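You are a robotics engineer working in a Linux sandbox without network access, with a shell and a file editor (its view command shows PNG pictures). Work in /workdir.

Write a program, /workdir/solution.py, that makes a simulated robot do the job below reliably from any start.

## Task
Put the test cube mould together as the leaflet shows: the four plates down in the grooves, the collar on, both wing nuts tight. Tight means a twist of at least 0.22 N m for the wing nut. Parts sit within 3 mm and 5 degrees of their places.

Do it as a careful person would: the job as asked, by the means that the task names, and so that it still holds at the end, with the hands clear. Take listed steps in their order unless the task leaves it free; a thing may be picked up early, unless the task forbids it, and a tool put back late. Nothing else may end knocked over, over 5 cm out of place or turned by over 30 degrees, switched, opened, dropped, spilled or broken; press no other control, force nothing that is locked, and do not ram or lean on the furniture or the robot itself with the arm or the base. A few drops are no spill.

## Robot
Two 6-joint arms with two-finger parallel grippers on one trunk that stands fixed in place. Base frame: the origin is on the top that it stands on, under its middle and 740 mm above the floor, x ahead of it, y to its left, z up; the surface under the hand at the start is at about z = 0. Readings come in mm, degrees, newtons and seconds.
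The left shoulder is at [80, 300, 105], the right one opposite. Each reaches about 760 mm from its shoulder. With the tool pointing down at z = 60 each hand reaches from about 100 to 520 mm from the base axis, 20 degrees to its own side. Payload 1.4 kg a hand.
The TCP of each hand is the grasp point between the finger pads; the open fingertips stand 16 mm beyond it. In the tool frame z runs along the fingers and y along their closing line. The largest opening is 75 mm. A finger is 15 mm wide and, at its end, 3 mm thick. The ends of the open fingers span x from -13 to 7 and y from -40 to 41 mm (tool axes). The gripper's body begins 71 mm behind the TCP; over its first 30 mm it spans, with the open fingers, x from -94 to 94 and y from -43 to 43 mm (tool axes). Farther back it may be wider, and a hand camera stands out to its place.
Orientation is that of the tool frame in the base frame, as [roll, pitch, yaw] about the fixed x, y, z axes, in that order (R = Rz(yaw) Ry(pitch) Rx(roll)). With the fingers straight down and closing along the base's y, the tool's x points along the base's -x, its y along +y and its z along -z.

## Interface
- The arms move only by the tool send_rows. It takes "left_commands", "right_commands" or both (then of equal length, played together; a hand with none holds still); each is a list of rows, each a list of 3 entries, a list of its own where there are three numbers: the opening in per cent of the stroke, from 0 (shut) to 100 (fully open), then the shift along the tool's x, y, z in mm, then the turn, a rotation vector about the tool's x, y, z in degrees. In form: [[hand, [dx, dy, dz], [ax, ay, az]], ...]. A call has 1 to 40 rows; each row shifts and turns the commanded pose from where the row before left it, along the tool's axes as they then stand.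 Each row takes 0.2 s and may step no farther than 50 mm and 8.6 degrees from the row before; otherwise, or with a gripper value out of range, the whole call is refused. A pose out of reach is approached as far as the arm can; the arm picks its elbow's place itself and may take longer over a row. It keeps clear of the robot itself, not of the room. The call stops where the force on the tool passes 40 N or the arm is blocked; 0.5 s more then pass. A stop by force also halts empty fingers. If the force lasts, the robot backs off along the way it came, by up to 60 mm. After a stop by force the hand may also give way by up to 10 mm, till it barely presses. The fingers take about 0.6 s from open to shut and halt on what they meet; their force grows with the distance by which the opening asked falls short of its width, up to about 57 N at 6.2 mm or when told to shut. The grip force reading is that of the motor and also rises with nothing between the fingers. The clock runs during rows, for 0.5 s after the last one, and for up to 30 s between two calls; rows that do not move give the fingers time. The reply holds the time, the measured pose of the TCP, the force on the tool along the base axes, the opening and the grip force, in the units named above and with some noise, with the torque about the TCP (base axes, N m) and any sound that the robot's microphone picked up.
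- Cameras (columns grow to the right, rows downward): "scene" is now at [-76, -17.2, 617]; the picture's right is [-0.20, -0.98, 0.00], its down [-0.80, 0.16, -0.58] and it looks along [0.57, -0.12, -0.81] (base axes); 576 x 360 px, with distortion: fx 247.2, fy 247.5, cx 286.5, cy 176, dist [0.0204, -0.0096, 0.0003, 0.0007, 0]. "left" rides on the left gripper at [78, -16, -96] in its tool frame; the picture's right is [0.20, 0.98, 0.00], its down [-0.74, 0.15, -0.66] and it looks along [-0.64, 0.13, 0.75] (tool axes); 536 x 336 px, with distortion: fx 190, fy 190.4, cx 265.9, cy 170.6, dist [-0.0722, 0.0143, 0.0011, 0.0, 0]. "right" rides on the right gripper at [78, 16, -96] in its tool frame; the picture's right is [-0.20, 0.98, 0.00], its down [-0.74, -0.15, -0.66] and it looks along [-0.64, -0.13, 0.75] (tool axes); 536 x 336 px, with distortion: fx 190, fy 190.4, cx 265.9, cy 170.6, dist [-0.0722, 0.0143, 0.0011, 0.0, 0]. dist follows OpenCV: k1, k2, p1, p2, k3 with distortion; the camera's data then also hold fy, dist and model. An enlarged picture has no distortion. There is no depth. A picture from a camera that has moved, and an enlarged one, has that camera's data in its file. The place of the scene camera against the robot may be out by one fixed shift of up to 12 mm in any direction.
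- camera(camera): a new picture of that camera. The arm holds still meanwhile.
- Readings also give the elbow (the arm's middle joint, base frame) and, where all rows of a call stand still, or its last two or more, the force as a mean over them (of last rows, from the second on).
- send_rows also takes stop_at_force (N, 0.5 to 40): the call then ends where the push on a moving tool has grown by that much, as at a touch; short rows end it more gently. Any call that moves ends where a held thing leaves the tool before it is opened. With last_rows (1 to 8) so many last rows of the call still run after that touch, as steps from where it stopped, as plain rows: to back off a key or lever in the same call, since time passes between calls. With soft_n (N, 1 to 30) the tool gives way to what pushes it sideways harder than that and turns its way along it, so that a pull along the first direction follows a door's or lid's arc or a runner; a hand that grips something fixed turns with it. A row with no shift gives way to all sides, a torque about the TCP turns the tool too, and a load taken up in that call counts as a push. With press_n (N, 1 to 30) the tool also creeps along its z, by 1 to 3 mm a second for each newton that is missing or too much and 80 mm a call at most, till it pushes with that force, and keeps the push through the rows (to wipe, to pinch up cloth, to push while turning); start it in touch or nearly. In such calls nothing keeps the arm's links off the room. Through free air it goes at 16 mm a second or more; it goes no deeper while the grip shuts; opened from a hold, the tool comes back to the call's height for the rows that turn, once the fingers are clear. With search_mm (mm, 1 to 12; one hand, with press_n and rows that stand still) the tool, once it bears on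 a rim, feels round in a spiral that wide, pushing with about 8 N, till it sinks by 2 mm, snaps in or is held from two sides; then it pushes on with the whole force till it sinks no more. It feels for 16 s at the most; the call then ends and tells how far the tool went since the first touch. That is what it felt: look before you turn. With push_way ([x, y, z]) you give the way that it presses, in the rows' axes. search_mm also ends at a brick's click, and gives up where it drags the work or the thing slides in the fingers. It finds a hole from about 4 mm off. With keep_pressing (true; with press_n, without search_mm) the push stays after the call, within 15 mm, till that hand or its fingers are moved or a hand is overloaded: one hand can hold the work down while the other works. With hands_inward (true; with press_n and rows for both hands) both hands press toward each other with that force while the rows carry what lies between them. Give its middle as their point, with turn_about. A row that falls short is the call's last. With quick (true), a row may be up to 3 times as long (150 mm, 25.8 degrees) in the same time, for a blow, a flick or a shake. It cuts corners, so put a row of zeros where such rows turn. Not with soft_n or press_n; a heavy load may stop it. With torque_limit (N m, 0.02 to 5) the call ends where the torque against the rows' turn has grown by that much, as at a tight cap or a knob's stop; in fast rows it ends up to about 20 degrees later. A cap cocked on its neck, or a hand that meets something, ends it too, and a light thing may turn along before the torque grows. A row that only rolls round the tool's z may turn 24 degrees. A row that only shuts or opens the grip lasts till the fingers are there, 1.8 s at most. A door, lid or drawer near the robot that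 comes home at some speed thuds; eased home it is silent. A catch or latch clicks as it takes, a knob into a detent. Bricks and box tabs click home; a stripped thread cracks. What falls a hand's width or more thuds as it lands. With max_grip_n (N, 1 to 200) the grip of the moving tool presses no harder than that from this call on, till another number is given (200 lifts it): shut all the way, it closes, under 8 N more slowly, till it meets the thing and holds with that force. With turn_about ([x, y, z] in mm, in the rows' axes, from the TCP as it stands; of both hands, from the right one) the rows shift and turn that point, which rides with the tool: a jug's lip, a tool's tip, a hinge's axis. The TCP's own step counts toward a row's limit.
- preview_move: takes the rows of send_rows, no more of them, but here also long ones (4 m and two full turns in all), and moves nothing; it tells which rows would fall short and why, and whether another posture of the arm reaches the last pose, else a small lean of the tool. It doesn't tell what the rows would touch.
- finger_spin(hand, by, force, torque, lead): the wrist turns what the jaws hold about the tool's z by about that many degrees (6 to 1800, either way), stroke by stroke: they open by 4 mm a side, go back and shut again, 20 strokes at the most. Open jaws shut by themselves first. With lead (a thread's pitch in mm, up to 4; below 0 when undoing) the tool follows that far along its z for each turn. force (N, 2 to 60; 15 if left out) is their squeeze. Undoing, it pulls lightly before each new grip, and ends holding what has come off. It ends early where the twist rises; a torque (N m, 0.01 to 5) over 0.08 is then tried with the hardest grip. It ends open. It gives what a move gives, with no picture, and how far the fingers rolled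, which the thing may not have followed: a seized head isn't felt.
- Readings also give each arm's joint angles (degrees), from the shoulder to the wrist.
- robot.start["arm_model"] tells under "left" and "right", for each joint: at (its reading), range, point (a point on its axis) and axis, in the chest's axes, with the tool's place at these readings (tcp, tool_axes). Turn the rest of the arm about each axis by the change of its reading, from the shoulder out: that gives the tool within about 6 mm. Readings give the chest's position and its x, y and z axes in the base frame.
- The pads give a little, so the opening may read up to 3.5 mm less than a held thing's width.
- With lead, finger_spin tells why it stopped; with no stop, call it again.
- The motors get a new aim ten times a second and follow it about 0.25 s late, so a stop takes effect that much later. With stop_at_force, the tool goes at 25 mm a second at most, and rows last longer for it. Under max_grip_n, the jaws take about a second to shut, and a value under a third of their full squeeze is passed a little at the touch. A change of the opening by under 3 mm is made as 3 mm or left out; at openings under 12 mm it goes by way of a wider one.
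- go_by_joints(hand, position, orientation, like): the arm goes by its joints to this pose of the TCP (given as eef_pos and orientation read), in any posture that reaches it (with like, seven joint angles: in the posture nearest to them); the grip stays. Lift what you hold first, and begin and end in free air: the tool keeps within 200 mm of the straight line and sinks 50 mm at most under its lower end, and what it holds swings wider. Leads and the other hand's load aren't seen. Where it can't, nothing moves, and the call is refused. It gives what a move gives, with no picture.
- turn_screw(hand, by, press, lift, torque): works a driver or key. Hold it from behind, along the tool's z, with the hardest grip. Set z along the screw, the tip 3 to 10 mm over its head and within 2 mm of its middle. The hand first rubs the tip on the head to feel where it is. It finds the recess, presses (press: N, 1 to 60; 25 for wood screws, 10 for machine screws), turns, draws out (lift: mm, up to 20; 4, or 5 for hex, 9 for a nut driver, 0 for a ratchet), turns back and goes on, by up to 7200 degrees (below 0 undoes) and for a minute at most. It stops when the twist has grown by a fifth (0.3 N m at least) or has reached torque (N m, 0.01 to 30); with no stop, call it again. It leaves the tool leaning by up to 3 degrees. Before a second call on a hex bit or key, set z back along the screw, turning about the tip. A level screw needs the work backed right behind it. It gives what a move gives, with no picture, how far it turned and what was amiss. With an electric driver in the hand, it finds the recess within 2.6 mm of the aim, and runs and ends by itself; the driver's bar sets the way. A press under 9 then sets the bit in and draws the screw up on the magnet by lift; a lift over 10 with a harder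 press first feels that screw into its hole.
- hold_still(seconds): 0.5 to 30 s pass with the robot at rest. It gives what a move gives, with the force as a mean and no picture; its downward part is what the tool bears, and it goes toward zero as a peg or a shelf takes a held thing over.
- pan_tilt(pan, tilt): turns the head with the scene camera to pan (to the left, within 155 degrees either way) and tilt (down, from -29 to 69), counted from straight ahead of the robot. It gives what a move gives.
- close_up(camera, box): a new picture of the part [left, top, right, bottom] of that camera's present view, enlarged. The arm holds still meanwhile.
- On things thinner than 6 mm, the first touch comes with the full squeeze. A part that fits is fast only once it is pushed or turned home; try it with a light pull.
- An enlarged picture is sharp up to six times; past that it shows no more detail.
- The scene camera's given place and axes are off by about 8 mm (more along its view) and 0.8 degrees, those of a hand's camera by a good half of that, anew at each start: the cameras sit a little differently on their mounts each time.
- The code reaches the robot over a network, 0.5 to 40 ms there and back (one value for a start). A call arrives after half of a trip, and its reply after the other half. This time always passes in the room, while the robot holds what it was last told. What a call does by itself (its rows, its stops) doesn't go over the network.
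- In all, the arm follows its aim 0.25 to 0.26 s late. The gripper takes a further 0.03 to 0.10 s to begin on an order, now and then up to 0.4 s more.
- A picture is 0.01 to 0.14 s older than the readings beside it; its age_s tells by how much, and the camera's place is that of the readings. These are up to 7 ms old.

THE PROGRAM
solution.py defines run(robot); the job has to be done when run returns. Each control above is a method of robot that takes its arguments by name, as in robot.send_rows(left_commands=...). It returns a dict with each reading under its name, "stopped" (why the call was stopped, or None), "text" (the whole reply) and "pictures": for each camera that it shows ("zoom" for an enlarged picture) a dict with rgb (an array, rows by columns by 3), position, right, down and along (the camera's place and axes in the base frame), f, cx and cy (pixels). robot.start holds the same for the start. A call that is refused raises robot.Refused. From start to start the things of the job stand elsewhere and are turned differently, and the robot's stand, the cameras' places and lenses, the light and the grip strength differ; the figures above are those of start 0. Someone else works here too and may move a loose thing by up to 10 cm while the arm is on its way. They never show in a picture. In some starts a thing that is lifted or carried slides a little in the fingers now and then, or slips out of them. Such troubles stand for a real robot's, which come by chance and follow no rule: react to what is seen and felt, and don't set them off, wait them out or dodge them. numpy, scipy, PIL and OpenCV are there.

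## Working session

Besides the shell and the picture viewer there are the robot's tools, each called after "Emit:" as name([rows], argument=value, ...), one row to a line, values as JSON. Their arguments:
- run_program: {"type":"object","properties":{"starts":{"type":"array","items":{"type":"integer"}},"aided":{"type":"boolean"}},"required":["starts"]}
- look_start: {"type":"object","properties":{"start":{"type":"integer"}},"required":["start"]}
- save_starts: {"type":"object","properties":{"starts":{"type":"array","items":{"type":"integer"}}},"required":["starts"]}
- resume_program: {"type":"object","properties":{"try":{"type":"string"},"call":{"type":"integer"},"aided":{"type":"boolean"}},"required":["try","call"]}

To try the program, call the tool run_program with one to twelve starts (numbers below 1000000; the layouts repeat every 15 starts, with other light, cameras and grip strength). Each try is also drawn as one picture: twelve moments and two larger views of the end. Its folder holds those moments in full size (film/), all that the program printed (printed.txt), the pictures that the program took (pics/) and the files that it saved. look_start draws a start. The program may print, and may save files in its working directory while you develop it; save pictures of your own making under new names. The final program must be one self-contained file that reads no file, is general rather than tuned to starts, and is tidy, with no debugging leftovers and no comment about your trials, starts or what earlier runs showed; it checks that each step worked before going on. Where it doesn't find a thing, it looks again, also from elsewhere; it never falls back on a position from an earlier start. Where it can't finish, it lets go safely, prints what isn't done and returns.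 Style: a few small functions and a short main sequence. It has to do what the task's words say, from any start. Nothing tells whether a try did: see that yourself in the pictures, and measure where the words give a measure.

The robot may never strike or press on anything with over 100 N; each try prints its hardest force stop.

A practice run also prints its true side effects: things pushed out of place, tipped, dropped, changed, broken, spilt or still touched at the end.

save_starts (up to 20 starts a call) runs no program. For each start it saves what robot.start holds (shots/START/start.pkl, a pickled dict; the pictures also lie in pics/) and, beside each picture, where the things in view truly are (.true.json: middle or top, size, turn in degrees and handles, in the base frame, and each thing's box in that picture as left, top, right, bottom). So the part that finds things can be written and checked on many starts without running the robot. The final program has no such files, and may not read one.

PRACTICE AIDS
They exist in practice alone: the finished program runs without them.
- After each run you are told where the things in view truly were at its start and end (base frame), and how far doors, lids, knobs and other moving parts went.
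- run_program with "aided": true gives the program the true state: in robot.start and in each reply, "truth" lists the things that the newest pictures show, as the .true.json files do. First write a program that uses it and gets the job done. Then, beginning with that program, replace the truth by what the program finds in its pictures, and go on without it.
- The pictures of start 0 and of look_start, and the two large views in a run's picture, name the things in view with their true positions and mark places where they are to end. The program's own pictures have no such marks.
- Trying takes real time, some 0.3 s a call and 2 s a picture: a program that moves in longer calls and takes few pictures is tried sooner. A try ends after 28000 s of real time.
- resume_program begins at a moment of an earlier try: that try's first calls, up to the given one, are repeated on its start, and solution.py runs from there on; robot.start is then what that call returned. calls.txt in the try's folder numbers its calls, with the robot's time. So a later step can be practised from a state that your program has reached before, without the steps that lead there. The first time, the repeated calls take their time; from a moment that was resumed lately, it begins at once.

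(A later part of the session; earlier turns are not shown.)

```bash
cd /workdir && wc -l src/*.py && cat build.sh
```

```text
    45 src/kin0.py
   158 src/p1_geometry.py
   160 src/p2_shapes.py
   381 src/p3_vision.py
   169 src/p4_things.py
   203 src/p5_arm.py
   142 src/p6_space.py
   319 src/p7_bench.py
   478 src/p8_handling.py
   106 src/p9_task.py
   155 src/shape0.py
  2316 total
#!/bin/bash
# build.sh            -> final solution; build.sh dbg [extra files appended after the debug layer]
cd /workdir
if [ "$1" = dbg ]; then shift; cat src/p[1-9]_*.py exp/debug.py "$@" > solution.py; else cat src/p[1-9]_*.py > solution.py; fi
python3 -c "import ast;ast.parse(open('/workdir/solution.py').read())" && wc -l solution.py
```

```bash
cd /workdir && cat src/p8_handling.py
```

```text
# ---------------------------------------------------------------- taking, setting down, handing over, dragging

HOVER = 14  # the room that a hand or a part keeps before it goes down


def posture_costs(arm, tools, opening, obstacles, lift):
    """How awkward it is to have the tool at each of these poses, and lift higher; infinite where it cannot be."""
    low, high = arm.solve(tools), arm.solve(drawn_back(tools, lift))
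    slack = np.minimum(arm.slack(low), arm.slack(high))
    costs, good = np.full(len(tools), np.inf), (slack > .5) & (np.abs(tools[:, 2, 1]) < .88)
    if good.any():
        parked = [post(264, 62, links(OTHER[arm.hand], PARKED)[1])]
        found = clearances(arm, np.r_[low[good], high[good]], hand_balls(arm.hand, opening), obstacles, parked, 20)
        floor, things, own = np.reshape(found, (3, 2, -1)).min(1)
        gaps = np.minimum(things, (own + 6) / 2.8)  # the robot's own idea of its body is known only roughly
        costs[good] = np.where((gaps > 0) & (floor > -1), np.maximum(7 - slack[good], 0)**2 / 8 + np.maximum(9 - gaps, 0)**2 / 14, np.inf)
    return costs


def hold_costs(bench, thing, where, lift=None):
    """The cost of holding the thing at each of these poses, for each arm and grasp."""
    obstacles, lift = bench.obstacles(thing), thing.kind.depth + HOVER if lift is None else lift
    return np.array([g.cost / 2 + posture_costs(arm, where @ g.T, g.opening, obstacles, lift) for arm, g in product(bench.arms, thing.kind.grasps)])


def spots(bench, thing, turns, count=400):
    """Poses on the bench, clear of all else and well within its top: the thing is tilted as in one of the turns, and faces anywhere."""
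    places = bench.chance.uniform(bench.ground.min_bound, bench.ground.max_bound, (20 * count, 2))
    places = level(places[bench.ground.find_simplex(places) >= 0], 0)
    found = poses(places, facing_anywhere(bench.chance, len(places)) * Rotation.from_matrix(bench.chance.choice(turns, len(places))[:, :3, :3]))
    found[:, 2, 3] = np.maximum(-thing.shape.lowest(found), 0)
    points = np.float32(apply(found, thing.shape.sample(60)))
    for obstacle in bench.obstacles(thing) + [post(105, 150, shift(x, y)) for x, y in ((60, -300), (0, 0), (60, 300))]:
        free = distance(points, obstacle).min(1) > 25
        found, points = found[free], points[free]
    return found[:count]


def settled(thing, T):
    """The pose in which a thing comes to rest on the bench when it is let go at T."""
    T = levelled(T, T[:3, 3])
    T[2, 3] = max(T[2, 3] - thing.shape.lowest(T), 0)
    return T


def reach(bench, arm, T):
    q = arm.solve(T)
    if arm.slack(q) < -.5:
        raise Trouble(f'the {arm.hand} arm cannot reach that far')
    bench.travel(arm, q)


def take_bearings(bench, arm, thing):
    """Measures a thing anew; where the mould hides much of it, the mould instead."""
    mould, eye = bench.mould, arm.eye()[:3, 3]
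    edges = apply(thing.T, thing.shape.points[thing.shape.visible(apply(inv(thing.T), eye))])
    bench.check(arm, thing if thing is mould or unhidden(edges, eye, [(mould.shape, mould.T)]).mean() > .65 else mould)


def approach(bench, arm, thing, hover, ahead, higher):
    """Brings the tool over a thing; hover gives the tool's pose from the thing's.

    On the way it looks from higher up and farther ahead, where the camera sees the near end of a long part.
    """
    T = hover(thing.level)
    views = [raised(arm, pose(share * ahead * unit(T[:3, 0] * (1, 1, 0))) @ T, higher) for share in (1, .6, 0)]
    gaps = bench.gaps(arm)
    for q in [q for q in views if q is not None and gaps(q[None])[0] > 12][:1]:
        bench.travel(arm, q)
        take_bearings(bench, arm, thing)
    reach(bench, arm, hover(thing.level))
    take_bearings(bench, arm, thing)


def back_off(arm, opening, by):
    arm.grip(opening)
    arm.withdraw(drawn_back(arm.tool(), by))


def take_hold(arm, grasp, T, depth, floor=-99):
    """Goes down and shuts the fingers on a part at T, on its floor if that is near. Tells whether they have it as they should."""
    goal = T @ grasp.T
    spare = hand_shape(grasp.opening).lowest(goal) - floor
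    arm.settle(drawn_back(goal, depth + 4), 1.2, 3)
    caught = arm.line(goal, stop_at_force=22) and norm(arm.miss(goal)[:3]) < 4
    if caught:
        arm.settle(goal, 1, 2)
        if spare < 6:
            arm.line(shift(z=-spare - 2) @ goal, 1)
        arm.grip(0)
        caught = not arm.stopped and -5 < arm.width - grasp.width < 1.5
    if not caught:
        back_off(arm, grasp.opening, depth + HOVER)
    return caught


def take(bench, arm, thing, grasp):
    kind = thing.kind
    thing.tries[bench.arms.index(arm), kind.grasps.index(grasp)] += 1
    arm.grip(grasp.opening)
    approach(bench, arm, thing, lambda T: drawn_back(T @ grasp.T, kind.depth + HOVER), max(kind.length / 2 - 60, 0), 50)
    if not take_hold(arm, grasp, thing.level, kind.depth, thing.shape.lowest(thing.T)):
        bench.lose(thing)
        raise Trouble(f'the {kind.name} was not caught')
    bench.drop(thing)
    off = difference(inv(arm.tool()) @ thing.level, inv(grasp.T), TOUCH)
    arm.held, arm.grasp, arm.hold = thing, grasp, nudge(inv(grasp.T), off * (1, 0, 1, 0, 1, 0), TOUCH)


def pick(bench, arm, thing, grasp):
    bench.park(bench.other(arm))
    take(bench, arm, thing, grasp)
    arm.withdraw(drawn_back(arm.tool(), thing.kind.depth + HOVER))
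    look_at_held(bench, arm, roll=norm(rotvec(inv(thing.T) @ thing.level)) * (thing.kind is NUT))


def look_at_held(bench, arm, margin=12, roll=0):
    """Measures how the part sits in the fingers, where it may have stayed, slid down or been knocked. Gives the view."""
    kind, loose = arm.held.kind, 1 + arm.held.kind.wobble
    view = bench.view(arm, apply(arm.tool() @ arm.hold, kind.shape.points), margin)
    tool = arm.tool()
    still = spread_of((.5, .3, .5, .3 * loose, .6 * loose, .4 * loose), tool) + spread_of((0, 0, 0, 0, 0, roll), tool @ arm.hold)
    slid = still + spread_of((.8, 0, .8, 0, 2 * loose, 0), tool) + spread_along((drawn_back(tool, 5) - tool)[:3, 3])
    knocked = still + spread_of((4, .4, 4, .4 * loose, 5 * loose, .6 * loose), tool)
    fits = [best_fit(view, kind.shape, bench.cover(arm, arm.held), [tool @ arm.hold], spread) for spread in (still, slid, knocked)]
    fit = fits[np.argmax([fit.score - doubt(fit.surprise) - odds * loose for fit, odds in zip(fits, (0, .035, .1))])]
    if fit.score < .3:
        raise Trouble(f'the {kind.name} does not show in the fingers')
    arm.hold = inv(tool) @ fit.T
    return view


def release(bench, arm, T, against=None):
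    """Lets go of the part, which should then rest at T, lifts the hand off it and looks at it."""
    thing, arm.held = arm.held, None
    thing.T = T
    bench.add(thing, thing.resting(1.5, 1 + thing.kind.wobble), against)
    back_off(arm, arm.grasp.opening, thing.kind.depth + HOVER)
    if T[2, 2] > .9:
        bench.check(arm, thing)
    else:
        bench.lose(thing)


def set_down(bench, arm, T):
    reach(bench, arm, shift(z=arm.held.kind.depth + HOVER) @ T @ inv(arm.hold))
    look_at_held(bench, arm)
    arm.settle(shift(z=5) @ T @ inv(arm.hold), 1, 3)
    arm.line(shift(z=-2) @ T @ inv(arm.hold), 2)
    release(bench, arm, settled(arm.held, T))


def put_away(bench, arm):
    """Sets the held part down at the nearest handy spot, in any way in which it will rest."""
    thing = arm.held
    rests = spots(bench, thing, np.r_[thing.kind.rests, [levelled(thing.T, thing.middle)]], 1500)
    costs = posture_costs(arm, rests @ inv(arm.hold), arm.grasp.opening, bench.obstacles(), thing.kind.depth + HOVER)
    if np.isinf(costs).all():
        raise Trouble(f'no place found to set the {thing.kind.name} down')
    set_down(bench, arm, rests[(costs + norm(rests[:, :2, 3] - arm.tool()[:2, 3], axis=1) / 100).argmin()])


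def hand_over(bench, giver, T, grasp):
    """Holds the part out at T, for the other hand to take with this grasp."""
    thing, taker = giver.held, bench.other(giver)
    bench.park(taker)
    reach(bench, giver, T @ inv(giver.hold))
    look_at_held(bench, giver)
    thing.T = giver.tool() @ giver.hold
    bench.add(thing, spread_of((2, 2, 2, 1, 1, 1)))
    try:
        take(bench, taker, thing, grasp)
    finally:
        bench.drop(thing)
        giver.hold = inv(giver.tool()) @ thing.T
    giver.held = None
    giver.grip(giver.grasp.opening)
    giver.withdraw(giver.tool() @ shift(z=-50))
    look_at_held(bench, taker)


def drags(bench, thing, count=4000):
    """Ways to slide a part by pressing shut fingers on its top: poses of the tool, and shifts in which the part meets nothing."""
    chance, corners, obstacles = bench.chance, thing.shape.corners, bench.obstacles(thing)
    tops = apply(thing.T, chance.uniform(corners.min(0), corners.max(0), (10 * count, 3)))
    for offset in [(0, 0, 1), (0, 0, -1)] + list(level(arc(0, 0, 2.5, 0, 270, 4), -2.5)):
        tops = tops[thing.shape.contains(apply(inv(thing.T), tops + offset)) == (offset[2] < 0)]
    if not len(tops):
        raise Trouble(f'no way found to move the {thing.kind.name}')
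    tilts = Rotation.from_euler('y', chance.uniform(190, 225, (count, 1)), degrees=True)
    tools = poses(0, facing_anywhere(chance, count) * tilts * facing_anywhere(chance, count))
    tips = apply(tools, hand_shape(0).corners)
    tools[:, :3, 3] = chance.choice(tops[tops[:, 2] > tops[:, 2].max() - 4], count) - tips[np.arange(count), tips[..., 2].argmin(1)]
    moves = poses(facing_anywhere(chance, count).apply((1, 0, 0)) * chance.uniform(25, 160, (count, 1)), Rotation.identity(count))
    points = apply(thing.T, thing.shape.sample(40))
    swept = np.float32(points + np.linspace(0, 1, 12)[:, None, None, None] * moves[:, None, :3, 3])
    free = bench.ground.find_simplex(thing.middle[:2] + moves[:, :2, 3]) >= 0
    for obstacle in obstacles + FEET + MAST + list(PEDESTALS.values()):
        gap = distance(points, obstacle).min()
        if gap < 170:
            free[free] = distance(swept[:, free], obstacle).min((0, 2)) > min(gap - 1, 8)
    return tools[free], moves[free]


def drag(bench, thing, onward):
    """Slides a part that cannot be taken where it lies to where it can; onward is the cost of going on from each hold."""
    (tools, moves), obstacles = drags(bench, thing), bench.obstacles(thing)
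    costs = np.array([sum(posture_costs(arm, T, 0, obstacles, 25) for T in (tools, moves @ tools)) for arm in bench.arms])
    good = np.argsort(costs.min(0))[:200]
    costs = costs[:, good] + (hold_costs(bench, thing, moves[good] @ thing.level) + onward[:, None]).min(0) + norm(moves[good, :3, 3], axis=1) / 60
    if np.isinf(costs).all():
        bench.lose(thing)
        raise Trouble(f'no way found to move the {thing.kind.name}')
    hand, k = np.unravel_index(costs.argmin(), costs.shape)
    arm, press, move = bench.arms[hand], inv(thing.level) @ tools[good[k]], moves[good[k]]
    bench.park(bench.other(arm))
    arm.grip(0)
    approach(bench, arm, thing, lambda T: shift(z=25) @ T @ press, 0, 50)
    arm.settle(shift(z=6) @ thing.level @ press, 1, 3)
    for T in (shift(z=-depth) @ thing.level @ press for depth in (2, 4, 6, 8)):
        if not arm.line(T, 1) or arm.miss(T)[2] < -3.5:
            break
    thing.T = move @ thing.T
    bench.lose(thing)
    arm.line(move @ T, 4)
    arm.withdraw(shift(z=40) @ arm.tool())


def recover(bench):
    """Puts things right after a move that went wrong: opens a hand that has lost its part, and finds what is lost."""
    for arm in bench.arms:
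        if arm.slipped:
            arm.slipped.T = arm.tool() @ arm.hold
            bench.lose(arm.slipped)
            arm.slipped = None
            arm.grip(arm.grasp.opening)
            arm.swing([q for q in [raised(arm, arm.tool(), 70)] if q is not None] or [arm.posture()])
    for thing in sorted(bench.lost, key=lambda thing: thing is not bench.mould):
        hunt(bench, thing)


# ---------------------------------------------------------------- putting a part in its place

SWAY = 1.8  # how far a part is swayed to find its way in


class Fitting:
    """How the parts of one kind go onto the mould.

    Each seat takes a part in so many ways round, and the part first meets the mould entry mm above its seat.
    """

    def __init__(self, kind, seats, ways, entry):
        self.kind, self.seats, self.entry = kind, seats, entry
        self.ways = [turn(z=360 * k / ways) for k in range(ways)]

    def astray(self, x, y, end, z=0):
        """The pose against its seat of a part that is shifted, and turned so far that its ends move by end."""
        return shift(x, y, z) @ turn(z=np.degrees(2 * end / self.kind.length))


def held_against(arm, seat):
    return inv(seat) @ arm.tool() @ arm.hold


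def sight(bench, arm, place):
    """Measures the held part and the mould in one picture. Gives the pose in which the place shows there."""
    mould, view = bench.mould, look_at_held(bench, arm, 30)
    spread = bench.estimate.expect(arm, mould)[1] + spread_of((1, 1, 1, .2, .2, .3))
    fit = best_fit(view, mould.shape, bench.cover(arm, mould), [mould.T], spread)
    if fit.score < .3:
        bench.check(arm, mould)
        return mould.T @ place
    return fit.T @ place


def correct_depth(arm, seat, height):
    """A picture hardly tells how far off a small part is. Corrects that by the height at which it bears on the mould."""
    now = held_against(arm, seat)
    ray, leeway = unit(now[:3, 3] - (inv(seat) @ arm.eye())[:3, 3]), 100 / arm.held.kind.length
    along = (height - now[2, 3]) * ray[2] * leeway**2 / ((ray[2] * leeway)**2 + .6**2)
    if abs(along) < 3 * leeway:
        arm.hold = inv(arm.tool()) @ seat @ pose(along * ray) @ now


def corner_first(arm, fitting, seat):
    """Feeds a plate into its grooves: one corner goes down between the sides and outward into a groove, then the other end follows."""
    # row, pitch, how far out and how deep that corner is, sway along the sides, sway about the upright
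    keys = np.array([(0, 9, 21.5, -4, 0, 0), (4, 9, 21.5, 4, 0, 0), (8, 9, 25.5, 4, 2.5, 0), (35, 9, 30, 4, 2.5, 0), (40, 6, 30, 4, 0, 3),
                     (54, 0, 29.5, 4, 0, 4), (72, 0, 27, 4.5, 0, 3), (77, 0, 27, 7.5, 0, 0)])
    rows = np.arange(78)
    steps = np.transpose([np.interp(rows, keys[:, 0], key) for key in keys.T[1:]] + [np.sin(rows * np.pi / 4.5)])
    ways = [[shift(end * out, sway * wave, fitting.entry - deep) @ turn(z=yaw * wave) @ turn(y=end * pitch) @ shift(x=-27 * end)
             for pitch, out, deep, sway, yaw, wave in steps] for end in (-1, 1)]
    postures = max(arm.solve(seat @ ways @ inv(arm.hold)), key=lambda q: arm.slack(q).min())
    arm.settle(arm.tool(postures[0]), .8, 2)
    arm.follow(postures)


def work_down(arm, fitting, seat, until):
    """Sways the held part and lowers it, a few mm at a time, till it is that low or sinks no more. Tells whether it is that low."""
    now, before = held_against(arm, seat)[2, 3], np.inf
    while until < now < before - 1:
        ways = [fitting.astray(SWAY * np.sin(6 * a) * np.cos(1.2 * a), SWAY * np.sin(6 * a) * np.sin(1.2 * a), SWAY / 2 * np.sin(4 * a), now - .6 * a)
                for a in np.linspace(0, 2 * np.pi, 37)[1:]]
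        arm.follow(arm.solve(seat @ ways @ inv(arm.hold)))
        before, now = now, held_against(arm, seat)[2, 3]
    return now <= until


def push_home(arm, fitting, seat):
    """Takes a part that has found its way in all the way down. Tells whether it got there."""
    now = held_against(arm, seat)
    seat = seat @ shift(*now[:2, 3]) @ turn(z=rotvec(now)[2])
    arm.line(seat @ shift(z=-2) @ inv(arm.hold), 3, stop_at_force=25)
    return work_down(arm, fitting, seat, 2)


def insert(bench, arm, fitting, place):
    """Lowers the held part into its place on the mould, aiming a little elsewhere after each miss, and lets go."""
    mould, up = bench.mould, shift(z=fitting.entry + 7)
    bench.park(bench.other(arm))
    approach(bench, arm, mould, lambda T: T @ place @ shift(z=fitting.entry + HOVER) @ inv(arm.hold), 70, 25)
    look_at_held(bench, arm)
    for misses in range(9):
        arm.settle(mould.T @ place @ up @ inv(arm.hold), 1.2, 3)
        seat = sight(bench, arm, place) @ fitting.astray(*bench.chance.normal(size=3) * min(misses / 5, 1.2) * (1, 1, .5))
        if fitting.kind is PLATE:
            corner_first(arm, fitting, seat)
        else:
            arm.settle(seat @ shift(z=fitting.entry + 3.5) @ inv(arm.hold), .8, 2)
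        home = work_down(arm, fitting, seat, fitting.entry - 6) and fitting.entry and push_home(arm, fitting, seat)
        if not home:
            seen = sight(bench, arm, place)
            correct_depth(arm, seen, fitting.entry)
            home = norm(held_against(arm, seen)[:3, 3] * (1, 1, .6)) < 1.5
        if home:
            return release(bench, arm, mould.T @ place, mould)
        arm.withdraw(shift(z=fitting.entry + 8 - held_against(arm, seat)[2, 3]) @ arm.tool())
        if misses % 3 == 2:
            bench.check(arm, mould)
    raise Trouble(f'the {fitting.kind.name} does not go in')


# ---------------------------------------------------------------- planning the moves

RELAY, HANDOVER, DRAG = 8, 12, 45  # what these moves cost


@lru_cache(None)
def meetings(kind):
    """For each hold of arm and grasp on a part, the holds of the other arm that leave it room."""
    left, right = ([(apply(g.T, b[:, :3]), b[:, 3]) for g in kind.grasps for b in [hand_balls(hand, g.opening)]] for hand in MIRROR)
    apart = np.array([[(cdist(a, b) - ra[:, None] - rb).min() > 6 for b, rb in right] for a, ra in left])
    return np.block([[apart & False, apart], [apart.T, apart & False]])


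def relay_poses(bench, thing):
    """Poses in which the part could be let go on the bench, and poses in which it could be held out to the other hand."""
    tilts = np.c_[bench.chance.normal(0, 25, 99), bench.chance.uniform(-65, 65, 99)]
    airs = spots(bench, thing, poses(0, Rotation.from_euler('yx', tilts, degrees=True)), 3000)
    airs[:, 2, 3] += bench.chance.uniform(50, 130, len(airs))
    between = norm(np.abs(airs[:, :2, 3]) - (60, -300), axis=1) < 560
    return spots(bench, thing, thing.kind.rests), airs[between][:400 * (thing.kind in (SIDE, PLATE))]


def plan(bench, thing, fitting, places, relays):
    """The next move on a part's best way to one of the places: the cost of that way, the move, and its arguments.

    With relays, the way may lead over the bench or through the other hand.
    """
    holds, goals = list(product(bench.arms, thing.kind.grasps)), bench.mould.level @ places
    rests, airs = relay_poses(bench, thing) if relays else (goals[:0], goals[:0])
    targets, a, b = np.r_[goals, rests, airs], len(goals), len(goals) + len(rests)
    lifts = HOVER + np.where(np.arange(len(targets)) < a, fitting.entry, thing.kind.depth)
    put = hold_costs(bench, thing, targets, lifts)
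    again = hold_costs(bench, thing, np.reshape([settled(thing, T) for T in rests], rests.shape)) + RELAY + 8 * (1 - rests[:, 2, 2])
    after = np.full(put.shape, np.inf)
    after[[grasp.seats for _, grasp in holds], :a] = 0
    for _ in range(1 + 3 * relays):
        onward = (put + after).min(1)
        taking = put[:, b:] + onward[:, None] + HANDOVER
        after[:, a:b] = (again + onward[:, None]).min(0)
        if len(airs):
            after[:, b:] = [taking[others].min(0, initial=np.inf) for others in meetings(thing.kind)]
    for arm in bench.arms:
        if arm.held is thing:
            k = np.argmin([np.abs(grasp.T - inv(arm.hold))[:3].sum(0) @ (20, 20, 20, 1) + 999 * (other is not arm) for other, grasp in holds])
            costs = posture_costs(arm, targets @ inv(arm.hold), arm.grasp.opening, bench.obstacles(), lifts) + after[k]
            j = costs.argmin()
            if costs[j] == np.inf:
                return np.inf, put_away, arm
            if j < b:
                return (costs[j], insert, arm, fitting, places[j]) if j < a else (costs[j], set_down, arm, targets[j])
            return costs[j], hand_over, arm, targets[j], holds[np.where(meetings(thing.kind)[k], taking[:, j - b], np.inf).argmin()][1]
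    costs = hold_costs(bench, thing, thing.level[None])[:, 0] + 3 * thing.tries.ravel() + onward
    arm, grasp = holds[costs.argmin()]
    return (costs.min(), pick, arm, thing, grasp) if costs.min() < DRAG else (DRAG, drag, thing, onward)


# ---------------------------------------------------------------- turning a nut

PITCH = 1.25
NUT_START = STUD_TOP - 1.5  # where a nut rests on the end of its stud
TIGHT = .45  # N m
NUT_LIFT = 24
TURNING_LEANS = (0, -13, 13, -26, -39, -50)
TURNING_GRASPS = grasps(HUB, TURNING_LEANS, 16, 18) + grasps(WING_TIPS, TURNING_LEANS, NUT_SPAN, 18, 1.5)


def screwed(T, angles):
    return np.array([T @ shift(z=-PITCH * angle / 360) @ turn(z=-angle) for angle in angles])


def free_turn(arm, T, grasp, obstacles):
    """How far the arm can screw a nut down from T with this grasp."""
    angles = np.arange(0, 226, 7.5)
    tools = screwed(T, angles) @ grasp.T
    good = posture_costs(arm, tools, grasp.opening, obstacles, NUT_LIFT) < 8
    good &= arm.slack(arm.solve(tools)) > 3.5
    return angles[np.logical_and.accumulate(good)].max(initial=0)


def screw(arm, T, angle, step, limit):
    """Screws the gripped nut down from T. Tells how far it turned, and whether the twist ended that."""
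    start = arm.tool()
    angles = np.linspace(0, angle, int(angle / step) + 2)[1:]
    free = arm.follow(arm.solve(screwed(T, angles) @ inv(T) @ start), torque_limit=limit)
    return (-rotvec(inv(T) @ arm.tool() @ inv(start) @ T)[2] + 45) % 360 - 45, not free


def on_stud(mould, nut, z):
    """The pose of a nut against the mould: turned as it was seen, but straight on its stud, at height z."""
    seen = inv(mould.T) @ nut.T
    return shift(np.sign(seen[0, 3]) * STUD_X, 0, z) @ turn(z=np.degrees(np.arctan2(seen[1, 0], seen[0, 0])))


def look_at_nut(bench, arm, nut):
    """Checks that a nut is on its stud, and about as far down as its turns tell."""
    mould = bench.mould
    bench.check(arm, mould)
    nut.T = mould.T @ nut.place
    bench.estimate.reset(nut, spread_of((.4, .4, 1.5, 1, 1, 15)), mould)
    bench.check(arm, nut)
    off = (inv(mould.T @ nut.place) @ nut.T)[:3, 3]
    if norm(off[:2]) > 4:
        nut.place = None
        raise Trouble('the nut is off its stud')
    nut.place = on_stud(mould, nut, min(nut.place[2, 3] + off[2] * (abs(off[2]) > 2.5), NUT_START))


def stroke(bench, nut, most, step):
    """Takes hold of a nut on its stud and turns it as far as one grip goes. Tells how far, and whether the twist ended that."""
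    obstacles, T = bench.obstacles(nut), bench.mould.T @ nut.place
    options = [(min(free_turn(arm, T, grasp, obstacles), most), arm, grasp) for arm in bench.arms for grasp in TURNING_GRASPS]
    angle, arm, grasp = max(options, key=lambda o: o[0] * (1 - .15 * o[2].cost) * (1 - norm(o[1].tool()[:2, 3] - T[:2, 3]) / 2000))
    if not angle:
        raise Trouble('the nut is out of reach')
    bench.park(bench.other(arm))
    arm.grip(grasp.opening)
    reach(bench, arm, shift(z=NUT_LIFT) @ T @ grasp.T)
    look_at_nut(bench, arm, nut)
    T = bench.mould.T @ nut.place
    angle = min(free_turn(arm, T, grasp, obstacles), most)
    if not angle:
        return 0, False
    if not take_hold(arm, grasp, T, NUT_LIFT - 6):
        raise Trouble('the nut was not caught')
    try:
        turned, stuck = screw(arm, T, angle, step, TIGHT)
        nut.place = screwed(nut.place, [turned])[0]
        if arm.width < grasp.width - 6:
            raise Trouble('the fingers slid off the nut')
    finally:
        back_off(arm, grasp.opening, NUT_LIFT)
    return turned, stuck
```

```bash
cd /workdir && cat src/p9_task.py
```

```text
# ---------------------------------------------------------------- the job

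FITTINGS = (Fitting(SIDE, [shift(0, -PIN_Y, FLOOR), shift(0, PIN_Y, FLOOR) @ HALF_TURN], 1, PIN_TOP - FLOOR),
            Fitting(PLATE, [shift(x, 0, FLOOR) @ turn(z=90) for x in GROOVES], 2, WALL_TOP - FLOOR),
            Fitting(COLLAR, [shift(z=WALL_TOP)], 2, STUD_TOP - COLLAR_TOP + 7),
            Fitting(NUT, [shift(x, 0, NUT_START) for x in (-STUD_X, STUD_X)], 24, 0))


def next_move(bench, fitting, seats):
    """Pairs the loose parts with the seats, and plans for the part that has been begun on, or else for the handiest."""
    held = [arm.held for arm in bench.arms if arm.held]
    loose = held + [thing for thing in bench.all(fitting.kind) if thing.place is None]
    places = [[seat @ way for way in fitting.ways] for seat in seats]
    direct = [[plan(bench, thing, fitting, ways, False) for ways in places] for thing in loose]
    costs = np.minimum([[way[0] for way in row] for row in direct], 2 * RELAY)
    i, j = min(zip(*linear_sum_assignment(costs)), key=lambda pair: (pair[0] >= len(held), not loose[pair[0]].tries.any(), costs[pair]))
    return direct[i][j] if costs[i, j] < RELAY + 2 else plan(bench, loose[i], fitting, places[j], True)


def sits_in(bench, thing, fitting, seat):
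    """Whether a part was last seen in this seat; for a nut, whether it is on that stud."""
    seen = inv(bench.mould.T @ seat) @ thing.T
    if fitting.kind is NUT:
        return norm(seen[:2, 3]) < 4 and abs(seen[2, 3] + 3) < 8 and seen[2, 2] > .95
    return norm(seen[:3, 3]) < 2.5 and min(norm(rotvec(seen @ way)) for way in fitting.ways) < 3


def run_down(bench, nut):
    """Turns a nut on toward the collar, but not onto it: one nut alone would lever it up. Tells whether it is there."""
    if nut.place is None:
        nut.place = on_stud(bench.mould, nut, NUT_START)
    left = (nut.place[2, 3] - COLLAR_TOP - .2) / PITCH * 360
    turned, stuck = stroke(bench, nut, left, 7.5) if left > 30 else (0, False)
    if stuck and left > 1000:
        raise Trouble('the nut jams')
    return stuck or turned > left - 30


def fill(bench, fitting, seats):
    """Makes the next move with the parts of one kind, and strikes off the seat of a part that is home. Tells whether all are."""
    for thing in bench.all(fitting.kind):
        if thing.place is not None:
            thing.T = bench.mould.T @ thing.place
        for k in [k for k, seat in enumerate(seats) if sits_in(bench, thing, fitting, seat)]:
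            if fitting.kind is not NUT:
                bench.build_in(thing, seats.pop(k))
            elif run_down(bench, thing):
                del seats[k]
            return not seats
    _, move, *arguments = next_move(bench, fitting, seats)
    move(bench, *arguments)
    return False


def tighten(bench):
    """Gives one of the nuts a part of a turn, taking them in turns. Tells whether both have twice refused to go further."""
    nuts = bench.all(NUT)
    for nut in nuts:
        if nut.place is None:
            nut.place = on_stud(bench.mould, nut, COLLAR_TOP)
    nut = min(nuts, key=lambda nut: (nut.stalls, -nut.place[2, 3]))
    nut.stalls = nut.stalls + 1 if stroke(bench, nut, 60, 2)[1] else 0
    return all(nut.stalls > 1 for nut in nuts)


def persist(bench, step, *arguments):
    """Repeats a step till it tells that its work is done, and takes the work up again after what goes wrong."""
    failures = 0
    for _ in range(150):
        try:
            recover(bench)
            if step(bench, *arguments):
                return
        except Trouble as trouble:
            print('Once more:', trouble)
            failures += 1
            if failures > 10:
                break
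    raise Trouble('too much has gone wrong')


def clear_hands(bench):
    try:
        bench.lost.clear()
        for arm in bench.arms:
            if arm.held:
                put_away(bench, arm)
        for arm in bench.arms:
            bench.park(arm)
    except Trouble as trouble:
        print('The hands may not be clear:', trouble)


def run(robot):
    bench = Bench(robot)
    empty = {fitting: list(fitting.seats) for fitting in FITTINGS}
    try:
        bench.survey()
        for fitting, seats in empty.items():
            persist(bench, fill, fitting, seats)
        persist(bench, tighten)
        print('The mould is together and both nuts are tight.')
    except (Trouble, robot.Refused) as trouble:
        undone = [f'{len(seats)} x {fitting.kind.name}' for fitting, seats in empty.items() if seats]
        print(f'Giving up: {trouble}. Not done:', ', '.join(undone + ['tightening the nuts']))
    clear_hands(bench)
```

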